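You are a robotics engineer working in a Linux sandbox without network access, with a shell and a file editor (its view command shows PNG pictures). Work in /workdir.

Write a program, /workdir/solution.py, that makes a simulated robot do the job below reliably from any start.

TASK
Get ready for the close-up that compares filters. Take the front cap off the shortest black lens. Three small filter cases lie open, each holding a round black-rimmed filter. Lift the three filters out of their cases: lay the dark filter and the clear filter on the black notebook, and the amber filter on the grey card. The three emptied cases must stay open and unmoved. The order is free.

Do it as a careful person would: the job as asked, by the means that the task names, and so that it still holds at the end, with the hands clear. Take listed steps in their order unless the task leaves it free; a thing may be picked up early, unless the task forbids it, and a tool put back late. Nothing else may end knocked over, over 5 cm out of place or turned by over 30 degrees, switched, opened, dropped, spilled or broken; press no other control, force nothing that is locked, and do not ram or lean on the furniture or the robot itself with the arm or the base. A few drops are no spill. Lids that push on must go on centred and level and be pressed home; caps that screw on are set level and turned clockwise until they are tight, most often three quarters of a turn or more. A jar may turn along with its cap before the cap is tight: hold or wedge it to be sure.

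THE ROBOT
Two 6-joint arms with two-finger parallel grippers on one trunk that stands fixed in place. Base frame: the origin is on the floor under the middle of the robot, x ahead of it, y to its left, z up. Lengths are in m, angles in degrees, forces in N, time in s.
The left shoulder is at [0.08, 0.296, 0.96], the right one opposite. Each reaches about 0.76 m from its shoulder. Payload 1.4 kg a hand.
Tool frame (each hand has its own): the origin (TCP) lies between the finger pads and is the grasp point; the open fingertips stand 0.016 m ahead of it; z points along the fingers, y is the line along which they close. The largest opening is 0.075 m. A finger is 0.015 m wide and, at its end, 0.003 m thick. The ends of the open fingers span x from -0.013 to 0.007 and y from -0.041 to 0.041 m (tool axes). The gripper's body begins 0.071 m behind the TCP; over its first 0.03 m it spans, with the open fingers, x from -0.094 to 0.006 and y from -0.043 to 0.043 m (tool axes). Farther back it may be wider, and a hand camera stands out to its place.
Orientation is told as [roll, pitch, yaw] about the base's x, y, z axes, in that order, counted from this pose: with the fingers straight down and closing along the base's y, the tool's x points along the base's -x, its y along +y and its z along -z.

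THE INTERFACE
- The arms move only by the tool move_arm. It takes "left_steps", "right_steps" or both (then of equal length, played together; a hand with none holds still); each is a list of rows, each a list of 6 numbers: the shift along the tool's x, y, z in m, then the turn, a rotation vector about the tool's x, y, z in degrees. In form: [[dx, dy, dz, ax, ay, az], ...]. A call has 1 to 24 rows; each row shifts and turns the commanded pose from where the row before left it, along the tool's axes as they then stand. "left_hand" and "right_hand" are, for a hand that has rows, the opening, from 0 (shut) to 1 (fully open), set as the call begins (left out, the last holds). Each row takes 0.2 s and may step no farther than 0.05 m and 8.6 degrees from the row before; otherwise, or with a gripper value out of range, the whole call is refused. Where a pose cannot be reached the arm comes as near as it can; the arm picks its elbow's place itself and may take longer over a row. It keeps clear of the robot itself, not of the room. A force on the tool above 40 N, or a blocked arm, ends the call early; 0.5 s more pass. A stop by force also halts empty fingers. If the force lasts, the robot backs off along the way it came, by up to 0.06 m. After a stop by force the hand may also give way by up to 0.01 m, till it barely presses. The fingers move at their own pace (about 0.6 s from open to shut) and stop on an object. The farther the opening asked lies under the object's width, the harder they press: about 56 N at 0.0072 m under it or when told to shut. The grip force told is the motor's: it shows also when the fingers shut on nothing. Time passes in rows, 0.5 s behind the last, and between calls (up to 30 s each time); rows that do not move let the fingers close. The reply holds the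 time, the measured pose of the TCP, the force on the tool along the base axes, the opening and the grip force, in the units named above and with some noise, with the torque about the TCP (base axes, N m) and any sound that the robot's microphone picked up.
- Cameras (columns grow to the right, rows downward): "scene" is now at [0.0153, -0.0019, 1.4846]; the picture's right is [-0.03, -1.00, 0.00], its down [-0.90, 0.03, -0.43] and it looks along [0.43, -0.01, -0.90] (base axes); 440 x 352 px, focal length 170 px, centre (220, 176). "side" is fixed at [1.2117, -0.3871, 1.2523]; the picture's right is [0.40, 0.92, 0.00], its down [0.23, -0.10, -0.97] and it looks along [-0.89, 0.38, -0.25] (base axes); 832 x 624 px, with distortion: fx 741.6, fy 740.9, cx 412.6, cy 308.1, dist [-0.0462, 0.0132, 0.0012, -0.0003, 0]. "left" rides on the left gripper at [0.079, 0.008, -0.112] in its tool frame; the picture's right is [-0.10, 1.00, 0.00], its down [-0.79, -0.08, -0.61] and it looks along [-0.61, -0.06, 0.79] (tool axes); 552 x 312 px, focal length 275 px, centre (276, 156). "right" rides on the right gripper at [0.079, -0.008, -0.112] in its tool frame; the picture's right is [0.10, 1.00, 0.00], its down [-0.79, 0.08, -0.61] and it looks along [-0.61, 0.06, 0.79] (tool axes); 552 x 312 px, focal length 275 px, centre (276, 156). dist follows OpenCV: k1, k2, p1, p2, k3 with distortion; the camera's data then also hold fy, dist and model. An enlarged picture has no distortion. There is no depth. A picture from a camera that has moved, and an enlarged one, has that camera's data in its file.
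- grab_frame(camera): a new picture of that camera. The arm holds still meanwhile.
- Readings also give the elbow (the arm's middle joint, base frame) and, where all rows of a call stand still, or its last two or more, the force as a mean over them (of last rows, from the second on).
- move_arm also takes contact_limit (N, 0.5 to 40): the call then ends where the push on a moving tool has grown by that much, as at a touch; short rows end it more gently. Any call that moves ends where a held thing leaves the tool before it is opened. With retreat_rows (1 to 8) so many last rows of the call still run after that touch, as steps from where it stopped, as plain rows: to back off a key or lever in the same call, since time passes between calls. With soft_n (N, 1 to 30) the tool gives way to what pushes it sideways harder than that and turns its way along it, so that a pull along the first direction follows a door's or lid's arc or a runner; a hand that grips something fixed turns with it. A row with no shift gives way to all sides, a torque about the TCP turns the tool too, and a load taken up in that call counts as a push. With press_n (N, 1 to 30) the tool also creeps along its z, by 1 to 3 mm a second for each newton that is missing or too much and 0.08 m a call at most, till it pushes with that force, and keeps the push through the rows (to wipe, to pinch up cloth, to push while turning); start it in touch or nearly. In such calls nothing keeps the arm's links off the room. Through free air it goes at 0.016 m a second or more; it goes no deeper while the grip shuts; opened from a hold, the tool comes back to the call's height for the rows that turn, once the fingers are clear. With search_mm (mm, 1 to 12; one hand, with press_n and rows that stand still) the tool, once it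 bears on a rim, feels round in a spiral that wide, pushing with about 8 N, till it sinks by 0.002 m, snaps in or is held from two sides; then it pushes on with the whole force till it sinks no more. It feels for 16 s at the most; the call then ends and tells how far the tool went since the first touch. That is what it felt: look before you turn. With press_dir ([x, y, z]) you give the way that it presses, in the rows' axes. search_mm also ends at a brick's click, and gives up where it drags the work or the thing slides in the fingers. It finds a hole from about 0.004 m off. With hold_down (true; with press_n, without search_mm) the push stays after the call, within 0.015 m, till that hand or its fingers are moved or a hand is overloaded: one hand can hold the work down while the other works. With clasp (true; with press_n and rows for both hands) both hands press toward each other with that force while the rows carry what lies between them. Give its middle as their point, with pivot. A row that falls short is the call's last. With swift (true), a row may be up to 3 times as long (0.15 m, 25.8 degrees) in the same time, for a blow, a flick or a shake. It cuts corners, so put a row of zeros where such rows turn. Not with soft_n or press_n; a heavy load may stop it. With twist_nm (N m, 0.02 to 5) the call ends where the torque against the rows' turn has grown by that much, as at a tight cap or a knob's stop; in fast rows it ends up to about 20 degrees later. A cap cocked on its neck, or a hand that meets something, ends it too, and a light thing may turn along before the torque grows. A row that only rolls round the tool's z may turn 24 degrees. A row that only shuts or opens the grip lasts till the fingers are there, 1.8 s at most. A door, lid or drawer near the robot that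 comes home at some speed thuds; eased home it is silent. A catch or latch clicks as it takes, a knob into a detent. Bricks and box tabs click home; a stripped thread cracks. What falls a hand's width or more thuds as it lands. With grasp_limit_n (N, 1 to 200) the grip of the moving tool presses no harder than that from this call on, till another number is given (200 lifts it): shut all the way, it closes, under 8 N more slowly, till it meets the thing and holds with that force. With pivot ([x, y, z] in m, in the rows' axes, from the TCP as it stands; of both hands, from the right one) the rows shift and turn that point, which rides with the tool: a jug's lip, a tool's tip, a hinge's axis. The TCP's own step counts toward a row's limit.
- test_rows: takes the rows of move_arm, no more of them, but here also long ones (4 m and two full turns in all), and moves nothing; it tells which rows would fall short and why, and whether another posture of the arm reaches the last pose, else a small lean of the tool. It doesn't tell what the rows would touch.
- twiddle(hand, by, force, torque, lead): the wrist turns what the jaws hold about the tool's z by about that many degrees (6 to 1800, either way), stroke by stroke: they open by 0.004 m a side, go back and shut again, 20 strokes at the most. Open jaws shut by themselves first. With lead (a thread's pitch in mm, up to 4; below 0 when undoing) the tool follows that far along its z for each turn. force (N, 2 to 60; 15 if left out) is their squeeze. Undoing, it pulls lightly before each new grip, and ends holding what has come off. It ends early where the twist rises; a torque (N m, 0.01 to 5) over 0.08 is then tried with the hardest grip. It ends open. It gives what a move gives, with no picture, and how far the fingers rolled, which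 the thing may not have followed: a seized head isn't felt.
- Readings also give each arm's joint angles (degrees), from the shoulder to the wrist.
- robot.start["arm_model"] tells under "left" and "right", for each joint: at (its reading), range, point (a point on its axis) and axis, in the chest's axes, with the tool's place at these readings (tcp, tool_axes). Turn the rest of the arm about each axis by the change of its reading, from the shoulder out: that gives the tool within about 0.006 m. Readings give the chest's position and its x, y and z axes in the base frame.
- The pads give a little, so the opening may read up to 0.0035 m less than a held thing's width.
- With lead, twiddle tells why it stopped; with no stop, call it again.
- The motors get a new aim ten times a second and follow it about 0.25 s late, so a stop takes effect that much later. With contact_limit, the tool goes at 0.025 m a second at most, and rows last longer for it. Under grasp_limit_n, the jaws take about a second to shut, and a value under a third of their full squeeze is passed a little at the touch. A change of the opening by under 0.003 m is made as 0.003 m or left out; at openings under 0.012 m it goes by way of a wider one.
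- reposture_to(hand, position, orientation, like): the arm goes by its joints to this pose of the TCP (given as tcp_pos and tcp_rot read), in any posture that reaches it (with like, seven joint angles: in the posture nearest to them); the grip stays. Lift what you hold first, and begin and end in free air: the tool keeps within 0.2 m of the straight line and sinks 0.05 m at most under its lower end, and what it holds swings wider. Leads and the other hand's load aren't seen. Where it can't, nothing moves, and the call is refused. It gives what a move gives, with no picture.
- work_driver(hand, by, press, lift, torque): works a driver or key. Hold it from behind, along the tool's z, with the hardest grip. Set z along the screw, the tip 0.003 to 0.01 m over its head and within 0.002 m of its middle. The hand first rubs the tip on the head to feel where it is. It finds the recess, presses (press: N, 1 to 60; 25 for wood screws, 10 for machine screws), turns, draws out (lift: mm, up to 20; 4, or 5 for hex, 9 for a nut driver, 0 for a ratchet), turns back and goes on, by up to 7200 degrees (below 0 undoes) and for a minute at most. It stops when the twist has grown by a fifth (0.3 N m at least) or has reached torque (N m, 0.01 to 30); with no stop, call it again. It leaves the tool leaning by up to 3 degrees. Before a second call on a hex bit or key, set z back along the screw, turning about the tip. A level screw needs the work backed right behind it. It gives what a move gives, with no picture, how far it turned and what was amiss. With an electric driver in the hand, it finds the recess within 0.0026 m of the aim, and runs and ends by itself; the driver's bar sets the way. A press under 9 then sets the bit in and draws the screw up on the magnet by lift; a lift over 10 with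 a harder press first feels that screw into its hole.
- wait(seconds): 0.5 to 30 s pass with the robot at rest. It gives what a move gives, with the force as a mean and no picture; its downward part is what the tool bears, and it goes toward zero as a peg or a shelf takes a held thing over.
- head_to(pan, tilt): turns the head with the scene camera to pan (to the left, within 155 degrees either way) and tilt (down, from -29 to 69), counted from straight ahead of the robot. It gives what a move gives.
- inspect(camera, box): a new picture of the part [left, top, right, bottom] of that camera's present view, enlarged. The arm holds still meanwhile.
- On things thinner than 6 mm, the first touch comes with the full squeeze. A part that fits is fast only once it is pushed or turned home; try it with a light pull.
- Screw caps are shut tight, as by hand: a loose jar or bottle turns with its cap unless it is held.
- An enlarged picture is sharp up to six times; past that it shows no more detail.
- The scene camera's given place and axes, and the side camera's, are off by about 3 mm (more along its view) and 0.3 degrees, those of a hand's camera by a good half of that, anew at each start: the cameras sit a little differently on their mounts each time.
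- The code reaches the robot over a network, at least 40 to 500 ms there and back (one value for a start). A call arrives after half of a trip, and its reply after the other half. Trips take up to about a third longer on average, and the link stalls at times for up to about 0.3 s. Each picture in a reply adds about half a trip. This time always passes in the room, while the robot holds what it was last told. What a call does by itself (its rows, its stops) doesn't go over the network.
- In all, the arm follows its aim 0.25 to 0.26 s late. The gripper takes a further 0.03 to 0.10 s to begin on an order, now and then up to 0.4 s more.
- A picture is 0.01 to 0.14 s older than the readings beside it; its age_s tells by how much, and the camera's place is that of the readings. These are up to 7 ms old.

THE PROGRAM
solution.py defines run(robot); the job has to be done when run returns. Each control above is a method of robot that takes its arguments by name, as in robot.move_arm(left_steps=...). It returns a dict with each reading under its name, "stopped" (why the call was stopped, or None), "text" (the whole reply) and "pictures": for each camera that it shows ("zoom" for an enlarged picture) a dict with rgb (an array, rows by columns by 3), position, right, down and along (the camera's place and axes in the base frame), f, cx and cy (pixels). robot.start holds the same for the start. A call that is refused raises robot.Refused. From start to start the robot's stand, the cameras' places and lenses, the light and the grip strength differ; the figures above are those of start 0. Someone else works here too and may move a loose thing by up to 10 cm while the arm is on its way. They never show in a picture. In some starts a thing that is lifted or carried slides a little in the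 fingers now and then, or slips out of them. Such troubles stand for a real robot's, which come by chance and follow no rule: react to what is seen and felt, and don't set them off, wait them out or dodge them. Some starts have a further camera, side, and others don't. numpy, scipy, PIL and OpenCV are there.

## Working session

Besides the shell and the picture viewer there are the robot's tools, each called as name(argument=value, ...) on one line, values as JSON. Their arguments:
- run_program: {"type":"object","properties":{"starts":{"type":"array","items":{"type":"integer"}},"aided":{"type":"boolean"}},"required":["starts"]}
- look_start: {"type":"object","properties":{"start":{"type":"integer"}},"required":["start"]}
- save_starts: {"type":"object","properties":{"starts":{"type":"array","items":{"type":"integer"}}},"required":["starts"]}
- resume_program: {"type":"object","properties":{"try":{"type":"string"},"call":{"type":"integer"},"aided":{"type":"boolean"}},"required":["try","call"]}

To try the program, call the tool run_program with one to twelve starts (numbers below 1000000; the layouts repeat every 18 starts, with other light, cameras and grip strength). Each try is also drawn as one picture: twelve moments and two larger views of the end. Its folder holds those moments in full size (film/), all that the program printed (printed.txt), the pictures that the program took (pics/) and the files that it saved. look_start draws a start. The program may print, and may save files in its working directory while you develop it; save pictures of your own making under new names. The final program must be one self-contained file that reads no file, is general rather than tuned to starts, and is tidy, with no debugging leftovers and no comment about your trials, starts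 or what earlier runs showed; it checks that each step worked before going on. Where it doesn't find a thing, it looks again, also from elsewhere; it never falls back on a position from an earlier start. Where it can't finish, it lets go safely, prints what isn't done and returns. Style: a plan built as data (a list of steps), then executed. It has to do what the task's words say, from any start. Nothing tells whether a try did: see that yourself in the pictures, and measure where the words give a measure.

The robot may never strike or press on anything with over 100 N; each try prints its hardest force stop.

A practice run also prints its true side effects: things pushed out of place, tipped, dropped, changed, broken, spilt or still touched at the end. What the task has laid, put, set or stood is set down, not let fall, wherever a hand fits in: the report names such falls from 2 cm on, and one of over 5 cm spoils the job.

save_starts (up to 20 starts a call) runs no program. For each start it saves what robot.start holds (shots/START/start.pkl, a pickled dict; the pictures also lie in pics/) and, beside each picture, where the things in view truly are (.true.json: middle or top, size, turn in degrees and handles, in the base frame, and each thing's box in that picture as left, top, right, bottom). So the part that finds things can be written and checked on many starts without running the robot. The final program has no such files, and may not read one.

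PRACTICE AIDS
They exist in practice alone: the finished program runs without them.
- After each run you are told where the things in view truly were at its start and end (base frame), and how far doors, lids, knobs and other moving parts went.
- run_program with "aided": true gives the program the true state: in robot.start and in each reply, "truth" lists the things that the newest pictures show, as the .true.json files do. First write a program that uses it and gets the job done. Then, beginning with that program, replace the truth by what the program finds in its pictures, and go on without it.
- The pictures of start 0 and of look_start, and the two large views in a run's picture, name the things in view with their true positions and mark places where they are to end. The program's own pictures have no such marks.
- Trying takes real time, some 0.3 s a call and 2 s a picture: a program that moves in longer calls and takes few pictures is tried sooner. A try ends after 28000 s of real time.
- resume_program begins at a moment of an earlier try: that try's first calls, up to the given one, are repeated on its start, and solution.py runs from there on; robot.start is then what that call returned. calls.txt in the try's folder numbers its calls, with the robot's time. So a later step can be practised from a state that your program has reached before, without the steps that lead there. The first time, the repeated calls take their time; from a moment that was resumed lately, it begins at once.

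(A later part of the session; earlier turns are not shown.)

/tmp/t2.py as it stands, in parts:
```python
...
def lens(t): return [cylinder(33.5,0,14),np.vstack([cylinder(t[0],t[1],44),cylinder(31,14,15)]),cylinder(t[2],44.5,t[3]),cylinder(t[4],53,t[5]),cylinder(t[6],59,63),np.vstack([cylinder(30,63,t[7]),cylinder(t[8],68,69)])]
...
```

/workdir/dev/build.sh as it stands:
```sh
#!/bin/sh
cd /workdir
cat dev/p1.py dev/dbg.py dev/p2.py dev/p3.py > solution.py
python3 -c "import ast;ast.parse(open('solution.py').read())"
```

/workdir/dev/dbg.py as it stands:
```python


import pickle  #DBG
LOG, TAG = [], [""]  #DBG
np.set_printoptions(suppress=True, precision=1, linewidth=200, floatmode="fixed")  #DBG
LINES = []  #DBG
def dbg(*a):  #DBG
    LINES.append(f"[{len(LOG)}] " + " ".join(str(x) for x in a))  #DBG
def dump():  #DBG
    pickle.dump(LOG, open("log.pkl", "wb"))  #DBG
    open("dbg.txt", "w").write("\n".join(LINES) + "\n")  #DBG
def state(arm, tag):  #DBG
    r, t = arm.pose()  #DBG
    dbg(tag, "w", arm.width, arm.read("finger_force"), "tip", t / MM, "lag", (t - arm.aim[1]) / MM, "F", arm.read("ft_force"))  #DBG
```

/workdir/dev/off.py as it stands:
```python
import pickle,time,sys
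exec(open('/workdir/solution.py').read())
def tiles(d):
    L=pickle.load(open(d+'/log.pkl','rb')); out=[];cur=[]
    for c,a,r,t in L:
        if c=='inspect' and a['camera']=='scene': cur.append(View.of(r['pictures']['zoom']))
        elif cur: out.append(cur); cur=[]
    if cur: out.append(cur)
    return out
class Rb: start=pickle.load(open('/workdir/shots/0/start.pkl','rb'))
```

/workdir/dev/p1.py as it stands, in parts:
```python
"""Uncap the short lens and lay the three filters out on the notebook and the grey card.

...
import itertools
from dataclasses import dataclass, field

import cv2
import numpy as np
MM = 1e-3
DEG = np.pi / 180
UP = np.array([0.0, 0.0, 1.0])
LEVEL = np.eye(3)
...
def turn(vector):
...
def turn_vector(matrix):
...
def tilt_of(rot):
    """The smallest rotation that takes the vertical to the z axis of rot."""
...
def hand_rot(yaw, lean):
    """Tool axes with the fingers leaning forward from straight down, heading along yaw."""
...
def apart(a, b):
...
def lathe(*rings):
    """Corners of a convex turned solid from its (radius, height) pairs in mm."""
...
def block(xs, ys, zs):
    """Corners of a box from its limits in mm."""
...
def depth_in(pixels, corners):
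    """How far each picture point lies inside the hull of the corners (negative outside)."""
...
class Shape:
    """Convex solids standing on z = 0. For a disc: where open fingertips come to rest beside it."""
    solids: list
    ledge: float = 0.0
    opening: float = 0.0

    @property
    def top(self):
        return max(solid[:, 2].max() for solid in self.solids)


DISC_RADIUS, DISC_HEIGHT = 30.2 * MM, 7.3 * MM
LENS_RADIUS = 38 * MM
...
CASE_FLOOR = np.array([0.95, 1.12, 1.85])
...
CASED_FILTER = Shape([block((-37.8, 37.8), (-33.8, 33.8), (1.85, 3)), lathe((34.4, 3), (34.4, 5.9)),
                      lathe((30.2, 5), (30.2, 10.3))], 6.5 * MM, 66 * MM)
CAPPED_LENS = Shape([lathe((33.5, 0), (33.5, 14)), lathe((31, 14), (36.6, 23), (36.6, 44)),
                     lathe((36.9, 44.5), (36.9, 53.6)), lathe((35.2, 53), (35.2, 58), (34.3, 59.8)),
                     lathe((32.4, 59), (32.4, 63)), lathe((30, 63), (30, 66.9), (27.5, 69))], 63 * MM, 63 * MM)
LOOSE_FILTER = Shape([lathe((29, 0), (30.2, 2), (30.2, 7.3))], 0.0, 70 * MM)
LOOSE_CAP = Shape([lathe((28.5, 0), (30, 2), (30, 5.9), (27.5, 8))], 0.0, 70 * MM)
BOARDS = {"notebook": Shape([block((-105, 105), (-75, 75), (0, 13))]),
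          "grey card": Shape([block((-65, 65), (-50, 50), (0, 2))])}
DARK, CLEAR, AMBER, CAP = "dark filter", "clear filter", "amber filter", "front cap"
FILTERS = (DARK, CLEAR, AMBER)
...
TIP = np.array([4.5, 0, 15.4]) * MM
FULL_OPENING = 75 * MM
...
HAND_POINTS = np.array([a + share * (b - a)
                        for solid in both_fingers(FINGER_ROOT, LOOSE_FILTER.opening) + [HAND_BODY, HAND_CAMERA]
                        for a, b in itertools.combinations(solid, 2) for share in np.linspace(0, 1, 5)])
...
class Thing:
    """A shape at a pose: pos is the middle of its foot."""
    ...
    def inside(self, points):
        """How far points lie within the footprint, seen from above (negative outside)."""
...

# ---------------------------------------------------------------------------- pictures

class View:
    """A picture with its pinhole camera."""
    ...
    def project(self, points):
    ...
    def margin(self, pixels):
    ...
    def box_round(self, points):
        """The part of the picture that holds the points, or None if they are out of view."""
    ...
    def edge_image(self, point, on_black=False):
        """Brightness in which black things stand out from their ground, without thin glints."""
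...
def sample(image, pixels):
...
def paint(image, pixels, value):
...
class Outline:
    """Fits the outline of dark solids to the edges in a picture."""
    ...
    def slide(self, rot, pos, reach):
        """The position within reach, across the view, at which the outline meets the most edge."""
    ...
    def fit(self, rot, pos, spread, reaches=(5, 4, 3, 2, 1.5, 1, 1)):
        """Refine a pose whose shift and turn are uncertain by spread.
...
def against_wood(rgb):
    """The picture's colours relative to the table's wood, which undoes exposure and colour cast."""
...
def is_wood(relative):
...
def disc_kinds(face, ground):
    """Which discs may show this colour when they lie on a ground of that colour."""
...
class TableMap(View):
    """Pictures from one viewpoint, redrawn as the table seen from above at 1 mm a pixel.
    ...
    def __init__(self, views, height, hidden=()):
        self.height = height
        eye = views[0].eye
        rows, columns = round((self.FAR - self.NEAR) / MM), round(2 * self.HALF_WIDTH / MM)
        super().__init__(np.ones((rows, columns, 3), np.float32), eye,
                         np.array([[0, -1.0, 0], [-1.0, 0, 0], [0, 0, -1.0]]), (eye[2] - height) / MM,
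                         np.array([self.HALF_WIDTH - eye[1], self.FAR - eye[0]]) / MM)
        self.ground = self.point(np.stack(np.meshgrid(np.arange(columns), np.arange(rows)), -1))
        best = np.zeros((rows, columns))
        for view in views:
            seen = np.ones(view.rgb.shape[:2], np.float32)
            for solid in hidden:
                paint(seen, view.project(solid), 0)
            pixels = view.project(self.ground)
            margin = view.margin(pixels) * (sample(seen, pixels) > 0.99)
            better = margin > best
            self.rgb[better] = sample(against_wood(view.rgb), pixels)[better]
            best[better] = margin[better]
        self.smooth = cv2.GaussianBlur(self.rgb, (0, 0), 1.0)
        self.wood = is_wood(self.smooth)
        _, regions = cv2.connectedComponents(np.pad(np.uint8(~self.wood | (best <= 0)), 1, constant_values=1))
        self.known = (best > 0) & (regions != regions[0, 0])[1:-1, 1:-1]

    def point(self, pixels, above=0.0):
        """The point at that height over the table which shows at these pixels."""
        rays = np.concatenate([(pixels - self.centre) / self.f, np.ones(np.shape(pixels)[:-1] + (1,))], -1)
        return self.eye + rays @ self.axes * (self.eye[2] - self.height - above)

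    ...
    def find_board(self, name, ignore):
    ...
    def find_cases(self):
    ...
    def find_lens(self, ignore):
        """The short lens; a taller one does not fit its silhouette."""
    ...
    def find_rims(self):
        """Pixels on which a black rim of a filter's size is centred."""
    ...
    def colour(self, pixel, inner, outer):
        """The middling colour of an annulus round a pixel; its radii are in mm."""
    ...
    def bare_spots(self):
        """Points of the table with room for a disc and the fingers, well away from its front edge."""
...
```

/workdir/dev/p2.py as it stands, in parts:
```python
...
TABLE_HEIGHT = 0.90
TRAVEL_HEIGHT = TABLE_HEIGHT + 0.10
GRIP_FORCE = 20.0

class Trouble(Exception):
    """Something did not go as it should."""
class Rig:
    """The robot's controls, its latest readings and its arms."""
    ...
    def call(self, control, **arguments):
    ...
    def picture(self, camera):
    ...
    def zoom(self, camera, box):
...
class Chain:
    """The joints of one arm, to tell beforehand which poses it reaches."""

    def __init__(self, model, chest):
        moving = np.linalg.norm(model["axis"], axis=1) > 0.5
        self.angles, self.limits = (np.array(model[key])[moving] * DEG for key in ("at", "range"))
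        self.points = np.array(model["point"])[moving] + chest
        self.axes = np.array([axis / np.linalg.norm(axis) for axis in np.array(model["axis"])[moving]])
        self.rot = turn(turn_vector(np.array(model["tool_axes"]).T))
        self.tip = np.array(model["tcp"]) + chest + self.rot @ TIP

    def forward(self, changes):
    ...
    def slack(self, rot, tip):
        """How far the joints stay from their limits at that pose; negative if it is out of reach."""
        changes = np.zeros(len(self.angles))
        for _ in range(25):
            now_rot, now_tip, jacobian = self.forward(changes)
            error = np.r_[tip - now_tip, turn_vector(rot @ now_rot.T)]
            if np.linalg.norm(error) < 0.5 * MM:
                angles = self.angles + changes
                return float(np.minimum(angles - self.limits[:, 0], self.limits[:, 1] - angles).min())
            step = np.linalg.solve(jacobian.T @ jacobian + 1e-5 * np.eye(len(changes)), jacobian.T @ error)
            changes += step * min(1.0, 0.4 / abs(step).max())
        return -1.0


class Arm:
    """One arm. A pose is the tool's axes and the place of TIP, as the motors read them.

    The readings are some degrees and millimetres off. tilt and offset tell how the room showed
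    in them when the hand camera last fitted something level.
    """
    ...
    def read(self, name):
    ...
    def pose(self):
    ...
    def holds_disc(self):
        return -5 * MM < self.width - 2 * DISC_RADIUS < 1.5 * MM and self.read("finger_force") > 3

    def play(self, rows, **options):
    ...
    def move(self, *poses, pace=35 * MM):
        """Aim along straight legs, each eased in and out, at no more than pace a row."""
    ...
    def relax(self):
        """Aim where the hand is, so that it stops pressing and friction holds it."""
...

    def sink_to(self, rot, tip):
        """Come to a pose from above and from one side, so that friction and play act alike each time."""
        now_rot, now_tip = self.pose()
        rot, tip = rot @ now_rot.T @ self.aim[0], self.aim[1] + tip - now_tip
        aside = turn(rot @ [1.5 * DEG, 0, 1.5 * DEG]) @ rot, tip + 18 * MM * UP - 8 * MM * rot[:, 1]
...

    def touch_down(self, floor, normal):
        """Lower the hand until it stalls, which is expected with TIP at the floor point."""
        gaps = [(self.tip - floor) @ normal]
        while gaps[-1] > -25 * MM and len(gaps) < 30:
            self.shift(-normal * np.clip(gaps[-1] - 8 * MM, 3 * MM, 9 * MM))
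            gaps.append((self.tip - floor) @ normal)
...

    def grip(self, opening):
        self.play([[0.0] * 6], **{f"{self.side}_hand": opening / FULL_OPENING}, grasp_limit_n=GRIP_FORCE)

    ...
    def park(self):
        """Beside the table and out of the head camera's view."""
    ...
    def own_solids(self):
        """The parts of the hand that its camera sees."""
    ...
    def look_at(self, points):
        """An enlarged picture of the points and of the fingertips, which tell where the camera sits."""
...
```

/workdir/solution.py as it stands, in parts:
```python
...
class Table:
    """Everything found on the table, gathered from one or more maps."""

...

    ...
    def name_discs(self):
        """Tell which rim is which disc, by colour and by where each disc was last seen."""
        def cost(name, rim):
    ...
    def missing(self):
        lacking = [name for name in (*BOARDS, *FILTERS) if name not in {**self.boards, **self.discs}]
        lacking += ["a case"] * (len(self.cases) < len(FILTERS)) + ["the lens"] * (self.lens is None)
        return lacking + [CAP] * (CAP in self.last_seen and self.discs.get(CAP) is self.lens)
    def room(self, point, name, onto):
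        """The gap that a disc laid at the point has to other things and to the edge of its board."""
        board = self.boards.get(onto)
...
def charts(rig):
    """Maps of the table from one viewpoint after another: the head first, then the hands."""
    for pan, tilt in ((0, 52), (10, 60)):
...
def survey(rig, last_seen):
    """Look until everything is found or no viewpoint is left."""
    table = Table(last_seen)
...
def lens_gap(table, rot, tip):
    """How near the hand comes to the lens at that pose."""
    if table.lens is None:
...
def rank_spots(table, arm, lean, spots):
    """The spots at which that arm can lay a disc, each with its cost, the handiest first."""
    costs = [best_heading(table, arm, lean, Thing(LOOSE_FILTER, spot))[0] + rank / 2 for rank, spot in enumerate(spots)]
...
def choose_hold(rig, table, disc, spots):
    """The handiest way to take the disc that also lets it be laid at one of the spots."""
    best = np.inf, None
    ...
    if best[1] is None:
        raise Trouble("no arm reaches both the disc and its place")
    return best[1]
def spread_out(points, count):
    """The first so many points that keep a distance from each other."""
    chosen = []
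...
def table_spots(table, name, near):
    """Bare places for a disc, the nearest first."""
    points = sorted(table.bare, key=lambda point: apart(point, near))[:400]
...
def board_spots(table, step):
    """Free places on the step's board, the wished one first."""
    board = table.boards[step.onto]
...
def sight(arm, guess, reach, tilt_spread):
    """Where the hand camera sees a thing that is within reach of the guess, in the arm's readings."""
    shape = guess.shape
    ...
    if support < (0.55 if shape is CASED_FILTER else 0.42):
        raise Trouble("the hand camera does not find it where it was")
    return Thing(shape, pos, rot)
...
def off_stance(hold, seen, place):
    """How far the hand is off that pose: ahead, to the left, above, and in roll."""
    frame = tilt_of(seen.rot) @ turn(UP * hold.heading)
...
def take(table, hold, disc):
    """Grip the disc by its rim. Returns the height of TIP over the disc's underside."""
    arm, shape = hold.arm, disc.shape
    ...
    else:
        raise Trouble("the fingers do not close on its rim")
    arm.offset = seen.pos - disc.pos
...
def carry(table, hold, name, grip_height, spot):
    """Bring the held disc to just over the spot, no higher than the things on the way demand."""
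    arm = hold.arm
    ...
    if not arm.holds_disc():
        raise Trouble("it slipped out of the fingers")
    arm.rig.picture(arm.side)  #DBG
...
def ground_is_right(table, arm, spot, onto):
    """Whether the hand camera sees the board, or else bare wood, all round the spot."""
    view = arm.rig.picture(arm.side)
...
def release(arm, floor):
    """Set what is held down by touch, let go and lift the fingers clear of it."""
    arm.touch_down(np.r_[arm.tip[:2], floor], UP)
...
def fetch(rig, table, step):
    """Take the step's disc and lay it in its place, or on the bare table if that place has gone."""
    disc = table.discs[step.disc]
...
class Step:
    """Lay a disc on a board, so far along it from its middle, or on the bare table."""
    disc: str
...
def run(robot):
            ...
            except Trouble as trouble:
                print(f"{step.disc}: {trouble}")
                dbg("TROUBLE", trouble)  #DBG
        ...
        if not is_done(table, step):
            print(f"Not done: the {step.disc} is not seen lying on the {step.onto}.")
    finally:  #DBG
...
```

View /tmp/m.png

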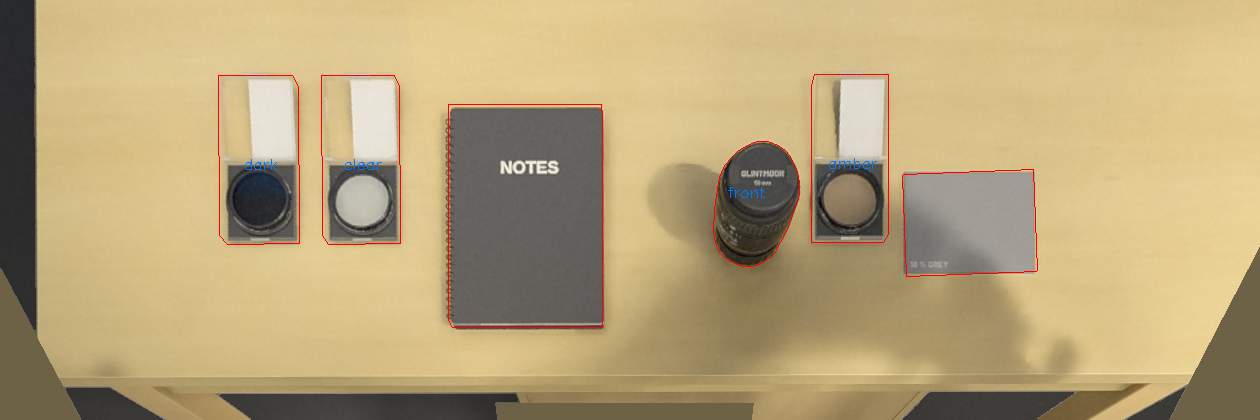

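```bash
cd /workdir && python3 - <<'EOF'
def sub(p, old, new):
    s=open(p).read(); assert s.count(old)==1,(p,old,s.count(old)); open(p,'w').write(s.replace(old,new))
p='dev/p1.py'
sub(p,'''    """Convex solids standing on z = 0. For a disc: where open fingertips come to rest beside it."""
    solids: list
    ledge: float = 0.0
    opening: float = 0.0
''','''    """Convex solids standing on z = 0. For a disc: where open fingertips come to rest beside it."""
    solids: list
    ledge: float = 0.0
    opening: float = 0.0
    usable: Callable = None
''')
sub(p,'from dataclasses import dataclass, field\n','from dataclasses import dataclass, field\nfrom typing import Callable\n')
sub(p,'''                      lathe((30.2, 5), (30.2, 10.3))], 6.5 * MM, 66 * MM)''','''                      lathe((30.2, 5), (30.2, 10.3))], 6.5 * MM, 66 * MM,
                     lambda rim: (rim[:, 0] > -36 * MM) | (abs(rim[:, 1]) > 12 * MM))''')
sub(p,'''LOOSE_FILTER = Shape''','''BARREL = Shape(CAPPED_LENS.solids, usable=lambda rim: rim[:, 2] < 56 * MM)
LOOSE_FILTER = Shape''')
sub(p,'''    def point(self, pixels, above=0.0):''','''    def align(self, view):
        """The view with its camera turned until its wood agrees best with this map's."""
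        known = self.known[::6, ::6]
        points, signs = self.ground[::6, ::6][known], np.where(self.wood[::6, ::6][known], 0.0, 1.0)
        other = cv2.GaussianBlur(np.float32(~is_wood(against_wood(view.rgb))), (0, 0), 2.0)

        def turned(swing):
            return View(view.rgb, view.eye, view.axes @ turn(swing), view.f, view.centre)

        def agreement(swing):
            pixels = turned(swing).project(points)
            seen = view.margin(pixels) > 0
            return np.corrcoef(sample(other, pixels[seen]), signs[seen])[0, 1]

        best = np.zeros(3)
        for step in np.array([3, 1, 0.3]) * DEG:
            best = max(best + step * np.array(list(itertools.product(range(-2, 3), repeat=3))), key=agreement)
        dbg("  align", best / DEG, round(agreement(best), 2))  #DBG
        return turned(best)

    def point(self, pixels, above=0.0):''')
p='dev/p2.py'
sub(p,'''        moving = np.linalg.norm(model["axis"], axis=1) > 0.5
''','''        self.moving = moving = np.linalg.norm(model["axis"], axis=1) > 0.5
''')
sub(p,'''    """The joints of one arm, to tell beforehand which poses it reaches."""
''','''    """The joints of one arm, to tell beforehand which poses it reaches and how it gives way."""

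    STIFFNESS = np.array([80.0, 80.0, 80.0, 10.0, 10.0, 10.0])
''')
sub(p,'''        return -1.0

''','''        return -1.0

    def give(self, angles, force):
        """The shift and turn of the hand under a force on TIP, at these joint readings."""
        jacobian = self.forward(np.array(angles)[self.moving] * DEG - self.angles)[2]
        return np.split(jacobian @ (force @ jacobian[:3] / self.STIFFNESS), 2)

''')
sub(p,'''    def sink_to(self''','''    def push(self, rot, tip, force):
        """Aim beyond a pose so that the hand, if it is held there, exerts just that force."""
        shift, swing = self.chain.give(self.read("joint angles"), force)
        self.move((turn(swing) @ rot, tip + shift), pace=5 * MM)

    def sink_to(self''')
sub(p,'''            self.shift(-normal * np.clip(gaps[-1] - 8 * MM, 3 * MM, 9 * MM))''','''            self.shift(-normal * np.clip(gaps[-1] - 15 * MM, 3 * MM, 40 * MM))''')
sub(p,'''    def grip(self, opening):
        self.play([[0.0] * 6], **{f"{self.side}_hand": opening / FULL_OPENING}, grasp_limit_n=GRIP_FORCE)''','''    def grip(self, opening, force=GRIP_FORCE):
        self.play([[0.0] * 6], **{f"{self.side}_hand": min(opening / FULL_OPENING, 1.0)}, grasp_limit_n=force)''')
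sub('dev/dbg.py','LOG, TAG = [], [""]','LOG, TAG, SIGHTS = [], [""], []')
sub('dev/dbg.py','    open("dbg.txt"','    pickle.dump(SIGHTS, open("sights.pkl", "wb"))  #DBG\n    open("dbg.txt"')
EOF
cat > dev/p3.py <<'EOF'


# ---------------------------------------------------------------------------- what is where

class Table:
    """Everything found on the table, gathered from one or more maps."""

    def __init__(self, last_seen):
        self.last_seen = last_seen
        self.boards, self.cases, self.lens, self.discs = {}, [], None, {}
        self.rims, self.bare = [], None

    def things(self, but=None):
        loose = [disc for name, disc in self.discs.items() if name != but and is_loose(disc)]
        return [*self.boards.values(), *self.cases, *filter(None, [self.lens]), *loose]

    def surface(self, point):
        """The height of the board at that point, or else of the table."""
        return max([board.top for board in self.boards.values() if board.inside(point) > 0], default=TABLE_HEIGHT)

    def highest(self, points, within, but):
        """The top of the highest thing that comes so near to the points."""
        return max([thing.top for thing in self.things(but) if thing.inside(points).max() > -within],
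                   default=TABLE_HEIGHT)

    def add(self, chart):
        if len(self.cases) < len(FILTERS):
            self.cases += [case for case in chart.find_cases()
                           if all(apart(case.pos, other.pos) > 0.05 for other in self.cases)]
        for name in BOARDS:
            board = self.boards.get(name) or chart.find_board(name, [thing.corners for thing in self.things()])
            if board:
                self.boards[name] = board
        self.lens = self.lens or chart.find_lens([thing.corners for thing in self.things()])
        for pixel in chart.find_rims():
            self.add_rim(chart, pixel)
        if self.bare is None:
            self.bare = chart.bare_spots()
        self.name_discs()

    def add_rim(self, chart, pixel):
        if self.lens and depth_in(pixel[None], chart.project(self.lens.corners)) > 10:
            return
        height = self.surface(chart.point(pixel))
        pos = chart.point(pixel, height - TABLE_HEIGHT + DISC_HEIGHT / 2) - UP * DISC_HEIGHT / 2
        disc, ground = Thing(LOOSE_FILTER, pos), chart.colour(pixel, 36, 40)
        for case in self.cases:
            if apart(case.pos, chart.point(pixel, CASED_FILTER.top)) < 10 * MM:
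                disc, ground = Thing(CASED_FILTER, case.pos, case.rot), CASE_FLOOR
        if all(apart(disc.pos, other.pos) > 25 * MM for other, _ in self.rims):
            self.rims.append((disc, disc_kinds(chart.colour(pixel, 3, 20), ground)))

    def name_discs(self):
        """Tell which rim is which disc, by colour and by where each disc was last seen."""
        def cost(name, rim):
            if rim is None:
                return 2.5 if name in self.last_seen or name != CAP else 0.0
            disc, kinds = rim
            strayed = apart(disc.pos, self.last_seen[name]) if name in self.last_seen else 0.1
            return 1.5 * (name not in kinds) + min(strayed, 0.4) / 0.3

        names = FILTERS + (CAP,)
        best = min(itertools.permutations(self.rims[:5] + [None] * len(names), len(names)),
                   key=lambda rims: sum(map(cost, names, rims)))
        self.discs = {name: rim[0] for name, rim in zip(names, best) if rim}
        if CAP in self.discs:
            self.discs[CAP] = Thing(LOOSE_CAP, self.discs[CAP].pos)
        elif self.lens:
            self.discs[CAP] = self.lens

    def missing(self):
        lacking = [name for name in (*BOARDS, *FILTERS) if name not in {**self.boards, **self.discs}]
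        lacking += ["a case"] * (len(self.cases) < len(FILTERS)) + ["the lens"] * (self.lens is None)
        return lacking + [CAP] * (CAP in self.last_seen and self.discs.get(CAP) is self.lens)

    def room(self, point, name, onto):
        """The gap that a disc laid at the point has to other things and to the edge of its board."""
        board = self.boards.get(onto)
        gaps = [thing.inside(point)[0] * (1 if thing is board else -1) for thing in self.things(but=name)]
        return min(gaps, default=0.0) - DISC_RADIUS


def is_loose(disc):
    return disc.shape in (LOOSE_FILTER, LOOSE_CAP)


def charts(rig):
    """Maps of the table from one viewpoint after another: the head first, then the hands."""
    for pan, tilt in ((0, 52), (10, 60)):
        rig.call("head_to", pan=pan, tilt=tilt)
        whole = rig.picture("scene")
        tiles = [block((330, 740), (y - 190, y + 190), (0,)) + UP * TABLE_HEIGHT for y in (-370, 0, 370)]
        chart = TableMap([rig.zoom("scene", whole.box_round(tile)) for tile in tiles], TABLE_HEIGHT)
        yield chart
    for arm in rig.arms:
        arm.move((hand_rot(0, 16 * DEG), np.array([0.30, arm.sign * 0.22, TRAVEL_HEIGHT + 0.04])))
        view, fingers = rig.picture(arm.side), arm.own_solids()
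        arm.park()
        yield TableMap([chart.align(view)], TABLE_HEIGHT, [view.project(solid) for solid in fingers])


def survey(rig, last_seen):
    """Look until everything is found or no viewpoint is left."""
    table = Table(last_seen)
    for chart in charts(rig):
        table.add(chart)
        dbg("SURVEY", {k: (d.pos / MM, is_loose(d)) for k, d in table.discs.items()}, {k: (d.pos / MM, round(d.yaw / DEG)) for k, d in table.boards.items()}, [c.pos[:2] / MM for c in table.cases], [k for _, k in table.rims], table.missing())  #DBG
        if not table.missing():
            break
    last_seen.update({name: disc.pos for name, disc in table.discs.items() if disc is not table.lens})
    return table


# ---------------------------------------------------------------------------- choosing how to hold

# Places of TIP ahead of, to the left of and above the foot of a thing.
LOOK_FROM = np.array([-35, 0, 45]) * MM
CAP_LOOK_FROM = np.array([-55, 0, 90]) * MM
BARREL_LOOK_FROM = np.array([-80, 0, 58]) * MM
BARREL_NEAR = np.array([-46, 0, 35]) * MM
BARREL_GRIP = np.array([-19, 0, 35]) * MM
# Two hands fit at the lens only if they lean this far apart; lower down the hand camera forbids it.
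CAP_LEAN, BARREL_LEAN, GREATEST_LEAN = 55 * DEG, 58 * DEG, 46 * DEG


@dataclass
class Hold:
    """Which arm takes a thing, with what lean and heading of the fingers.

    tilt and offset tell how the room shows in the arm's readings there.
    """
    arm: Arm
    lean: float
    heading: float
    tilt: np.ndarray = None
    offset: np.ndarray = None

    @property
    def lay_lean(self):
        return min(self.lean, GREATEST_LEAN)

    def stance(self, thing, place):
        """The hand's pose with TIP at a place by the thing."""
        frame = tilt_of(thing.rot) @ turn(UP * self.heading)
        return frame @ hand_rot(0, self.lean), thing.pos + frame @ place

    def off_stance(self, thing, place):
        """How far the hand is off that pose: ahead, to the left, above, and in roll."""
        frame = tilt_of(thing.rot) @ turn(UP * self.heading)
        (rot, tip), (now_rot, now_tip) = self.stance(thing, place), self.arm.pose()
        return np.r_[(now_tip - tip) @ frame, turn_vector(now_rot @ rot.T) @ frame[:, 0]]


def lens_gap(table, rot, tip):
    """How near the hand comes to the lens at that pose."""
    if table.lens is None:
        return np.inf
    points = HAND_POINTS @ rot.T + tip - table.lens.pos
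    return np.maximum(np.hypot(points[:, 0], points[:, 1]) - LENS_RADIUS, points[:, 2] - CAPPED_LENS.top).min()


def best_heading(table, arm, lean, thing):
    """The cost and heading of the best way to bring the fingers down round a disc."""
    tip = thing.pos + UP * thing.shape.ledge
    outward = np.arctan2(*(tip - arm.chain.points[0])[1::-1])
    options = []
    for heading in outward + np.arange(-60, 61, 10) * DEG:
        rot, across = hand_rot(heading, lean), turn(UP * heading)[:, 1]
        gap = lens_gap(table, rot, tip)
        cost = abs(heading - outward) / (60 * DEG) + (np.inf if gap < 5 * MM else max(15 * MM - gap, 0) / (8 * MM))
        if thing.shape is CASED_FILTER:
            skew = abs((heading - thing.yaw + 45 * DEG) % (90 * DEG) - 45 * DEG)
            cost += max(22 * DEG - skew, 0) / (15 * DEG)
        elif cost < np.inf:
            fingers = tip + np.outer([1, -1], across) * (thing.shape.opening / 2 + 2 * MM)
            cost += 2 * sum(other.inside(fingers).max() > -5 * MM for other in table.things()
                            if other.top > tip[2] + 3 * MM and apart(other.pos, tip) > 5 * MM)
        options.append((cost, heading))
    for cost, heading in sorted(options)[:7]:
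        rot = hand_rot(heading, lean)
        if cost < np.inf and all(arm.chain.slack(rot, point) > 6 * DEG
                                 for point in (np.r_[tip[:2], TRAVEL_HEIGHT], tip)):
            return cost, heading
    return np.inf, outward


def rank_spots(table, arm, lean, spots):
    """The spots at which that arm can lay a disc, each with its cost, the handiest first."""
    costs = [best_heading(table, arm, lean, Thing(LOOSE_FILTER, spot))[0] + apart(spot, spots[0]) / (60 * MM)
             for spot in spots]
    return [(costs[k], spots[k]) for k in np.argsort(costs) if costs[k] < np.inf]


def choose_hold(rig, table, disc, spots):
    """The handiest way to take the disc that also lets it be laid at one of the spots."""
    best = np.inf, None
    arms = sorted(rig.arms, key=lambda arm: -arm.sign * disc.pos[1])
    for arm, lean in itertools.product(arms, np.arange(24, 45, 4) * DEG):
        cost, heading = best_heading(table, arm, lean, disc)
        cost += lean / (8 * DEG)
        if cost < best[0]:
            cost += min([there for there, _ in rank_spots(table, arm, lean, spots)], default=np.inf)
            best = min(best, (cost, Hold(arm, lean, heading, arm.tilt, arm.offset)), key=lambda pair: pair[0])
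    if best[1] is None:
        raise Trouble("no arm reaches both the disc and its place")
    return best[1]


def choose_pair(rig, lens):
    """Holds for the cap and for the barrel, as nearly face to face as the arms reach."""
    def most_inward(arm, lean, places):
        for heading in -arm.sign * np.arange(90, 0, -3) * DEG:
            hold = Hold(arm, lean, heading, LEVEL, np.zeros(3))
            poses = [hold.stance(lens, place + further * MM * turn(UP * heading)[0])
                     for place in places for further in (0, 12)]
            if all(arm.chain.slack(*pose) > 6 * DEG for pose in poses):
                break
        return hold

    high = UP * (TRAVEL_HEIGHT - TABLE_HEIGHT)
    pairs = [(most_inward(one, CAP_LEAN, [high, CAP_LOOK_FROM]),
              most_inward(other, BARREL_LEAN, [BARREL_GRIP, BARREL_LOOK_FROM, BARREL_LOOK_FROM * (1 - UP) + high]))
             for one, other in itertools.permutations(rig.arms)]
    cap, barrel = max(pairs, key=lambda pair: abs(pair[0].heading - pair[1].heading)
                      + 10 * DEG * (pair[0].arm.sign * lens.pos[1] > 0))
    dbg("PAIR", [[round(h.heading / DEG) for h in pair] for pair in pairs])  #DBG
    if abs(cap.heading - barrel.heading) < 140 * DEG:
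        raise Trouble("the two hands cannot meet at the lens")
    return cap, barrel


def spread_out(points, count):
    """The first so many points that keep a distance from each other."""
    chosen = []
    for point in points:
        if all(apart(point, other) > 25 * MM for other in chosen):
            chosen.append(point)
        if len(chosen) == count:
            break
    return chosen


def table_spots(table, name, near):
    """Bare places for a disc, the nearest first."""
    points = sorted(table.bare, key=lambda point: apart(point, near))
    return spread_out((point for point in points if table.room(point, name, "table") > 20 * MM), 20)


def board_spots(table, step):
    """Free places on the step's board, the wished one first."""
    board = table.boards[step.onto]
    grid = sorted(itertools.product(np.arange(-72, 73, 6) * MM, np.arange(-36, 37, 6) * MM),
                  key=lambda xy: apart(xy, (step.along, 0)))
    points = (board.pos + board.rot @ [x, y, board.shape.top] for x, y in grid)
    return spread_out((point for point in points if table.room(point, step.disc, step.onto) > 14 * MM), 6)


# ---------------------------------------------------------------------------- taking and laying

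def sight(arm, guess, reach, tilt_spread):
    """Where the hand camera sees a thing that is within reach of the guess, in the arm's readings."""
    shape = guess.shape
    view = arm.look_at(np.vstack([guess.corners + (reach + 3 * MM) * side for side in (*LEVEL[:2], *-LEVEL[:2])]))
    outline = Outline(view, view.edge_image(guess.pos, is_loose(guess)), shape.solids, arm.own_solids(), shape.usable)
    spread = [10 * MM] * 3 + [tilt_spread] * 2 + [6 * DEG if shape is CASED_FILTER else 1e-5]
    rot, pos, support = outline.fit(guess.rot, outline.slide(guess.rot, guess.pos, reach), spread)
    dbg("  sight", pos / MM, turn_vector(rot) / DEG, round(support, 2))  #DBG
    SIGHTS.append((len(LOG), view.eye, outline.points(rot, pos)[0] @ rot.T + pos, None, is_loose(guess), pos, rot, support))  #DBG
    if support < (0.55 if shape is CASED_FILTER else 0.35):
        raise Trouble("the hand camera does not find it where it was")
    return Thing(shape, pos, rot)


def approach(hold, thing, place, opening):
    """Bring the hand over everything else to a place by the thing, and find the thing from there."""
    arm, guess = hold.arm, Thing(thing.shape, thing.pos + hold.offset, hold.tilt @ thing.rot)
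    rot, tip = hold.stance(guess, place)
    arm.grip(opening)
    arm.move((rot, np.r_[tip[:2], max(tip[2], TRAVEL_HEIGHT)]), (rot, tip))
    return sight(arm, guess, 25 * MM, 1.7 * DEG if is_loose(thing) else 3.5 * DEG)


def settle(hold, seen, place, tolerance):
    """Steer by the hand camera until the hand stands at a place by the thing."""
    for tries in range(7):
        hold.arm.sink_to(*hold.stance(seen, place + UP * (8 * MM if tries == 0 else 0)))
        seen = sight(hold.arm, seen, 6 * MM, 1.5 * DEG)
        off = hold.off_stance(seen, place)
        dbg(" hover", off / [MM, MM, MM, DEG])  #DBG
        if (abs(off) < np.array(tolerance) * (1 + tries / 8)).all():
            return seen
    raise Trouble("the hand does not settle by it")


def take(hold, disc):
    """Grip the disc by its rim. Returns the height of TIP over the disc's underside."""
    arm, shape = hold.arm, disc.shape
    ahead = np.interp(hold.lean / DEG, [25, 55], [-1.5, 1.0]) * MM
    hover, rest = np.array([ahead - 1.5 * MM, 0, shape.top + 8 * MM]), np.array([ahead, 0, shape.ledge + 1.5 * MM])
    tolerance = [2 * MM, 0.4 * (shape.opening / 2 - DISC_RADIUS) + 0.4 * MM, 4 * MM, 0.7 * DEG]
    seen = approach(hold, disc, CAP_LOOK_FROM if shape is CAPPED_LENS else LOOK_FROM + UP * shape.top, shape.opening)
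    for _ in range(3):
        seen = settle(hold, seen, hover, tolerance)
        arm.touch_down(hold.stance(seen, rest)[1], seen.rot[:, 2])
        dbg(" rest", hold.off_stance(seen, rest) / [MM, MM, MM, DEG])  #DBG
        sight(arm, seen, 3 * MM, 0.7 * DEG)  #DBG
        if -4 * MM < hold.off_stance(seen, rest)[2] < 2.6 * MM:
            arm.grip(0)
            state(arm, " shut")  #DBG
            if arm.holds_disc():
                break
            arm.grip(shape.opening + 4 * MM)
        arm.shift(UP * 25 * MM)
        arm.grip(shape.opening)
        seen = sight(arm, seen, 10 * MM, 1.5 * DEG)
    else:
        raise Trouble("the fingers do not close on its rim")
    hold.offset = seen.pos - disc.pos
    if not is_loose(disc):
        hold.tilt = tilt_of(seen.rot)
    if shape is CASED_FILTER:
        arm.tilt, arm.offset = hold.tilt, hold.offset
    return (arm.tip - seen.pos) @ seen.rot[:, 2] - (shape.top - DISC_HEIGHT)


def grip_barrel(hold, lens):
    """Grip the lens from the side. It is nearly as wide as the jaws, so they stop short of its middle."""
    arm = hold.arm
    seen = approach(hold, Thing(BARREL, lens.pos), BARREL_LOOK_FROM, FULL_OPENING)
    seen = settle(hold, seen, BARREL_NEAR, [5 * MM, 2.5 * MM, 5 * MM, 1.5 * DEG])
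    for short in np.array([17, 8, 0, 0, 0, 0]) * MM:
        arm.shift(hold.stance(seen, BARREL_GRIP - [short, 0, 0])[1] - arm.tip, pace=5 * MM)
        seen = sight(arm, seen, 4 * MM, 0.7 * DEG)
        off = hold.off_stance(seen, BARREL_GRIP)
        dbg(" in", off / [MM, MM, MM, DEG])  #DBG
        if (abs(off[:3]) < np.array([2.5, 2, 5]) * MM).all():
            break
    arm.relax()
    arm.grip(0, BARREL_FORCE)
    state(arm, " barrel")  #DBG
    if arm.width < 64 * MM or arm.read("finger_force") < 3:
        raise Trouble("the fingers do not close on the barrel")


def pull_off(cap, barrel, lens):
    """The cap clings harder than the lens weighs: hold the lens down and pull ever more firmly."""
    lifter, holder = cap.arm, barrel.arm
    try:
        grip_barrel(barrel, lens)
        (cap_rot, cap_tip), (barrel_rot, barrel_tip) = lifter.pose(), holder.pose()
        for force in np.arange(2, 14, 1.5):
            holder.push(barrel_rot, barrel_tip, -UP * (force + 1))
            lifter.push(cap_rot, cap_tip + UP * min(force * 2 * MM, 12 * MM), UP * force)
            state(lifter, f" pull {force} {(lifter.tip - cap_tip) / MM} {(holder.tip - barrel_tip) / MM}")  #DBG
            if (lifter.tip - cap_tip - np.maximum(holder.tip - barrel_tip, 0))[2] > 12 * MM:
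                return
        lifter.move((cap_rot, cap_tip))
        raise Trouble("it does not come off")
    finally:
        if "side" in lifter.rig.robot.start["pictures"]: lifter.rig.zoom("side", lifter.rig.picture("side").box_round(lens.pos + block((-100, 100), (-130, 130), (0, 200))))  #DBG
        holder.relax()
        holder.grip(FULL_OPENING)
        holder.shift(turn(UP * barrel.heading) @ [-60 * MM, 0, 10 * MM])


def carry(table, hold, name, grip_height, spot):
    """Bring the held disc to just over the spot, no higher than the things on the way demand."""
    arm = hold.arm
    _, heading = best_heading(table, arm, hold.lay_lean, Thing(LOOSE_FILTER, spot))
    way = np.linspace(arm.tip - hold.offset, spot, 30)
    height = table.highest(way, DISC_RADIUS + 12 * MM, name) + 10 * MM + grip_height + hold.offset[2]
    for _ in range(3):
        if arm.tip[2] < height - 2 * MM:
            arm.shift(UP * (height - arm.tip[2] + 4 * MM), pace=8 * MM)
            state(arm, " up")  #DBG
    if not arm.holds_disc():
        raise Trouble("it slipped out of the fingers")
    arm.rig.picture(arm.side)  #DBG
    arm.move((hold.tilt @ hand_rot(heading, hold.lay_lean), np.r_[(spot + hold.offset)[:2], arm.aim[1][2]]),
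             pace=18 * MM)
    state(arm, " over")  #DBG
    if not arm.holds_disc():
        raise Trouble("it slipped out of the fingers")


def ground_is_right(table, hold, spot, onto):
    """Whether the hand camera sees the board, or else bare wood, all round the spot."""
    arm = hold.arm
    view = arm.rig.picture(arm.side)
    if onto in table.boards:
        board = table.boards[onto]
        half = board.shape.solids[0].max(0) - [15 * MM, 15 * MM, 0]
        grid = np.array(list(itertools.product(np.linspace(-1, 1, 25), np.linspace(-1, 1, 25), [1]))) * half
        points = grid @ board.rot.T + board.pos
        points = points[np.linalg.norm(points - spot, axis=1) < 0.09]
    else:
        points = spot + np.vstack([lathe((radius, 0)) for radius in (10, 20, 30, 38)])
    pixels = view.project(spot + hold.offset + (points - spot) @ hold.tilt.T)
    visible = view.margin(pixels) > 2
    for solid in arm.own_solids() + [lathe((37, -10), (37, 8)) @ hold.tilt.T + arm.tip]:
        visible &= depth_in(pixels, view.project(solid)) < -4
    wood = is_wood(sample(cv2.GaussianBlur(against_wood(view.rgb), (0, 0), 1.0), pixels))[visible]
    wrong = wood if onto in table.boards else ~wood
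    dbg(" ground", wrong.sum(), "of", len(wrong))  #DBG
    return wrong.sum() <= 0.08 * len(wrong)


def release(arm, floor):
    """Set what is held down by touch, let go and lift the fingers clear of it."""
    arm.touch_down(np.r_[arm.tip[:2], floor], UP)
    arm.grip(arm.width + 10 * MM)
    arm.shift(UP * 25 * MM)


def fetch(rig, table, step):
    """Take the step's disc and lay it in its place, or on the bare table if that place has gone."""
    disc = table.discs[step.disc]
    spare = table_spots(table, step.disc, disc.pos)
    wished = board_spots(table, step) if step.onto in BOARDS else spare
    hold, barrel = choose_pair(rig, disc) if disc is table.lens else (choose_hold(rig, table, disc, wished), None)
    arm, grip_height = hold.arm, 0.0
    places = [(spot, step.onto) for _, spot in rank_spots(table, arm, hold.lay_lean, wished)[:1]]
    if not places:
        raise Trouble("there is no place for it within reach")
    places += [(spot, "table") for _, spot in rank_spots(table, arm, hold.lay_lean, spare)
               if apart(spot, places[0][0]) > 50 * MM][:3]
    dbg("FETCH", step.disc, arm.side, round(hold.lean / DEG), round(hold.heading / DEG), places[0][0] / MM)  #DBG
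    try:
        grip_height = take(hold, disc)
        if barrel:
            pull_off(hold, barrel, disc)
        table.last_seen[step.disc] = disc.pos
        for spot, onto in places:
            carry(table, hold, step.disc, grip_height, spot)
            if ground_is_right(table, hold, spot, onto):
                break
    finally:
        here = arm.tip - hold.offset
        if step.disc in table.last_seen and apart(here, disc.pos) > 20 * MM and grip_height:
            table.last_seen[step.disc] = here
        if arm.holds_disc():
            release(arm, table.highest(here, DISC_RADIUS, step.disc) + hold.offset[2] + grip_height)


# ---------------------------------------------------------------------------- the plan

@dataclass
class Step:
    """Lay a disc on a board, so far along it from its middle, or on the bare table."""
    disc: str
    onto: str
    along: float = 0.0


PLAN = [Step(CAP, "table"),
        Step(AMBER, "grey card"),
        Step(CLEAR, "notebook", 42 * MM),
        Step(DARK, "notebook", -42 * MM)]
TRIES = 4


def is_in_view(table, step):
    return step.disc in table.discs and (step.onto == "table" or step.onto in table.boards)


def is_done(table, step):
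    if not is_in_view(table, step):
        return False
    disc = table.discs[step.disc]
    return is_loose(disc) and table.room(disc.pos, step.disc, step.onto) > -1 * MM


def work(rig):
    last_seen = {}
    for arm in rig.arms:
        arm.park()
    table = survey(rig, last_seen)
    for step in PLAN * 2:
        for _ in range(TRIES):
            if is_done(table, step) or not is_in_view(table, step):
                break
            try:
                fetch(rig, table, step)
            except Trouble as trouble:
                print(f"{step.disc}: {trouble}")
                dbg("TROUBLE", trouble)  #DBG
            for arm in rig.arms:
                arm.park()
            table = survey(rig, last_seen)
    for step in PLAN:
        if not is_done(table, step):
            print(f"Not done: the {step.disc} is not seen lying on the {step.onto}.")


def run(robot):
    rig = Rig(robot)
    try:
        work(rig)
    except Trouble as trouble:
        print(f"Not done: {trouble}")
    finally:  #DBG
        dump()  #DBG
EOF
python3 - <<'EOF'
def sub(p, old, new):
    s=open(p).read(); assert s.count(old)==1,(p,old,s.count(old)); open(p,'w').write(s.replace(old,new))
sub('/workdir/dev/p2.py','GRIP_FORCE = 20.0','GRIP_FORCE, BARREL_FORCE = 20.0, 35.0')
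sub('/workdir/dev/p1.py','''            for solid in hidden:
                paint(seen, view.project(solid), 0)
            pixels = view.project(self.ground)''','''            for outline in hidden:
                paint(seen, outline, 0)
            pixels = view.project(self.ground)''')
EOF
dev/build.sh; cat > /tmp/t8.py <<'EOF'
exec(open('/workdir/dev/off.py').read())
rig=Rig(Rb)
for d in ('runs/012_start0','runs/008_start1','runs/008_start2'):
    T=Table({}); T.add(TableMap(tiles(d)[0],.9)); LINES.clear()
    t=time.time(); c,b=choose_pair(rig,T.lens); print(LINES, c.arm.side, time.time()-t)
    sp=table_spots(T,CAP,T.lens.pos); print(time.time()-t)
    for cost,s in rank_spots(T,c.arm,c.lay_lean,sp)[:4]: print(round(cost,2),s/MM,round(best_heading(T,c.arm,c.lay_lean,Thing(LOOSE_FILTER,s))[1]/DEG))
    print(time.time()-t)
EOF
python3 /tmp/t8.py
```

```text
['[0] PAIR [[-87, 84], [87, -90]]'] right 0.07690882682800293
0.20366549491882324
1.52 [440.0 -40.0 900.0] -6
1.76 [420.0 -60.0 900.0] 14
1.93 [490.0 -30.0 900.0] -28
2.76 [ 420.0 -180.0  900.0] 18
0.950061559677124
['[0] PAIR [[-78, 78], [81, -90]]'] right 0.12729310989379883
0.22593474388122559
0.53 [410.0 -80.0 900.0] 32
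0.83 [440.0 -90.0 900.0] -21
0.93 [ 410.0 -110.0  900.0] 9
2.07 [480.0 -80.0 900.0] -32
0.6450378894805908
['[0] PAIR [[-72, 81], [84, -87]]'] right 0.14401674270629883
0.2547016143798828
1.71 [470.0 -50.0 900.0] 1
1.77 [510.0 -30.0 900.0] -19
2.69 [ 460.0 -170.0  900.0] 18
3.13 [ 460.0 -200.0  900.0] 14
1.0614709854125977
```

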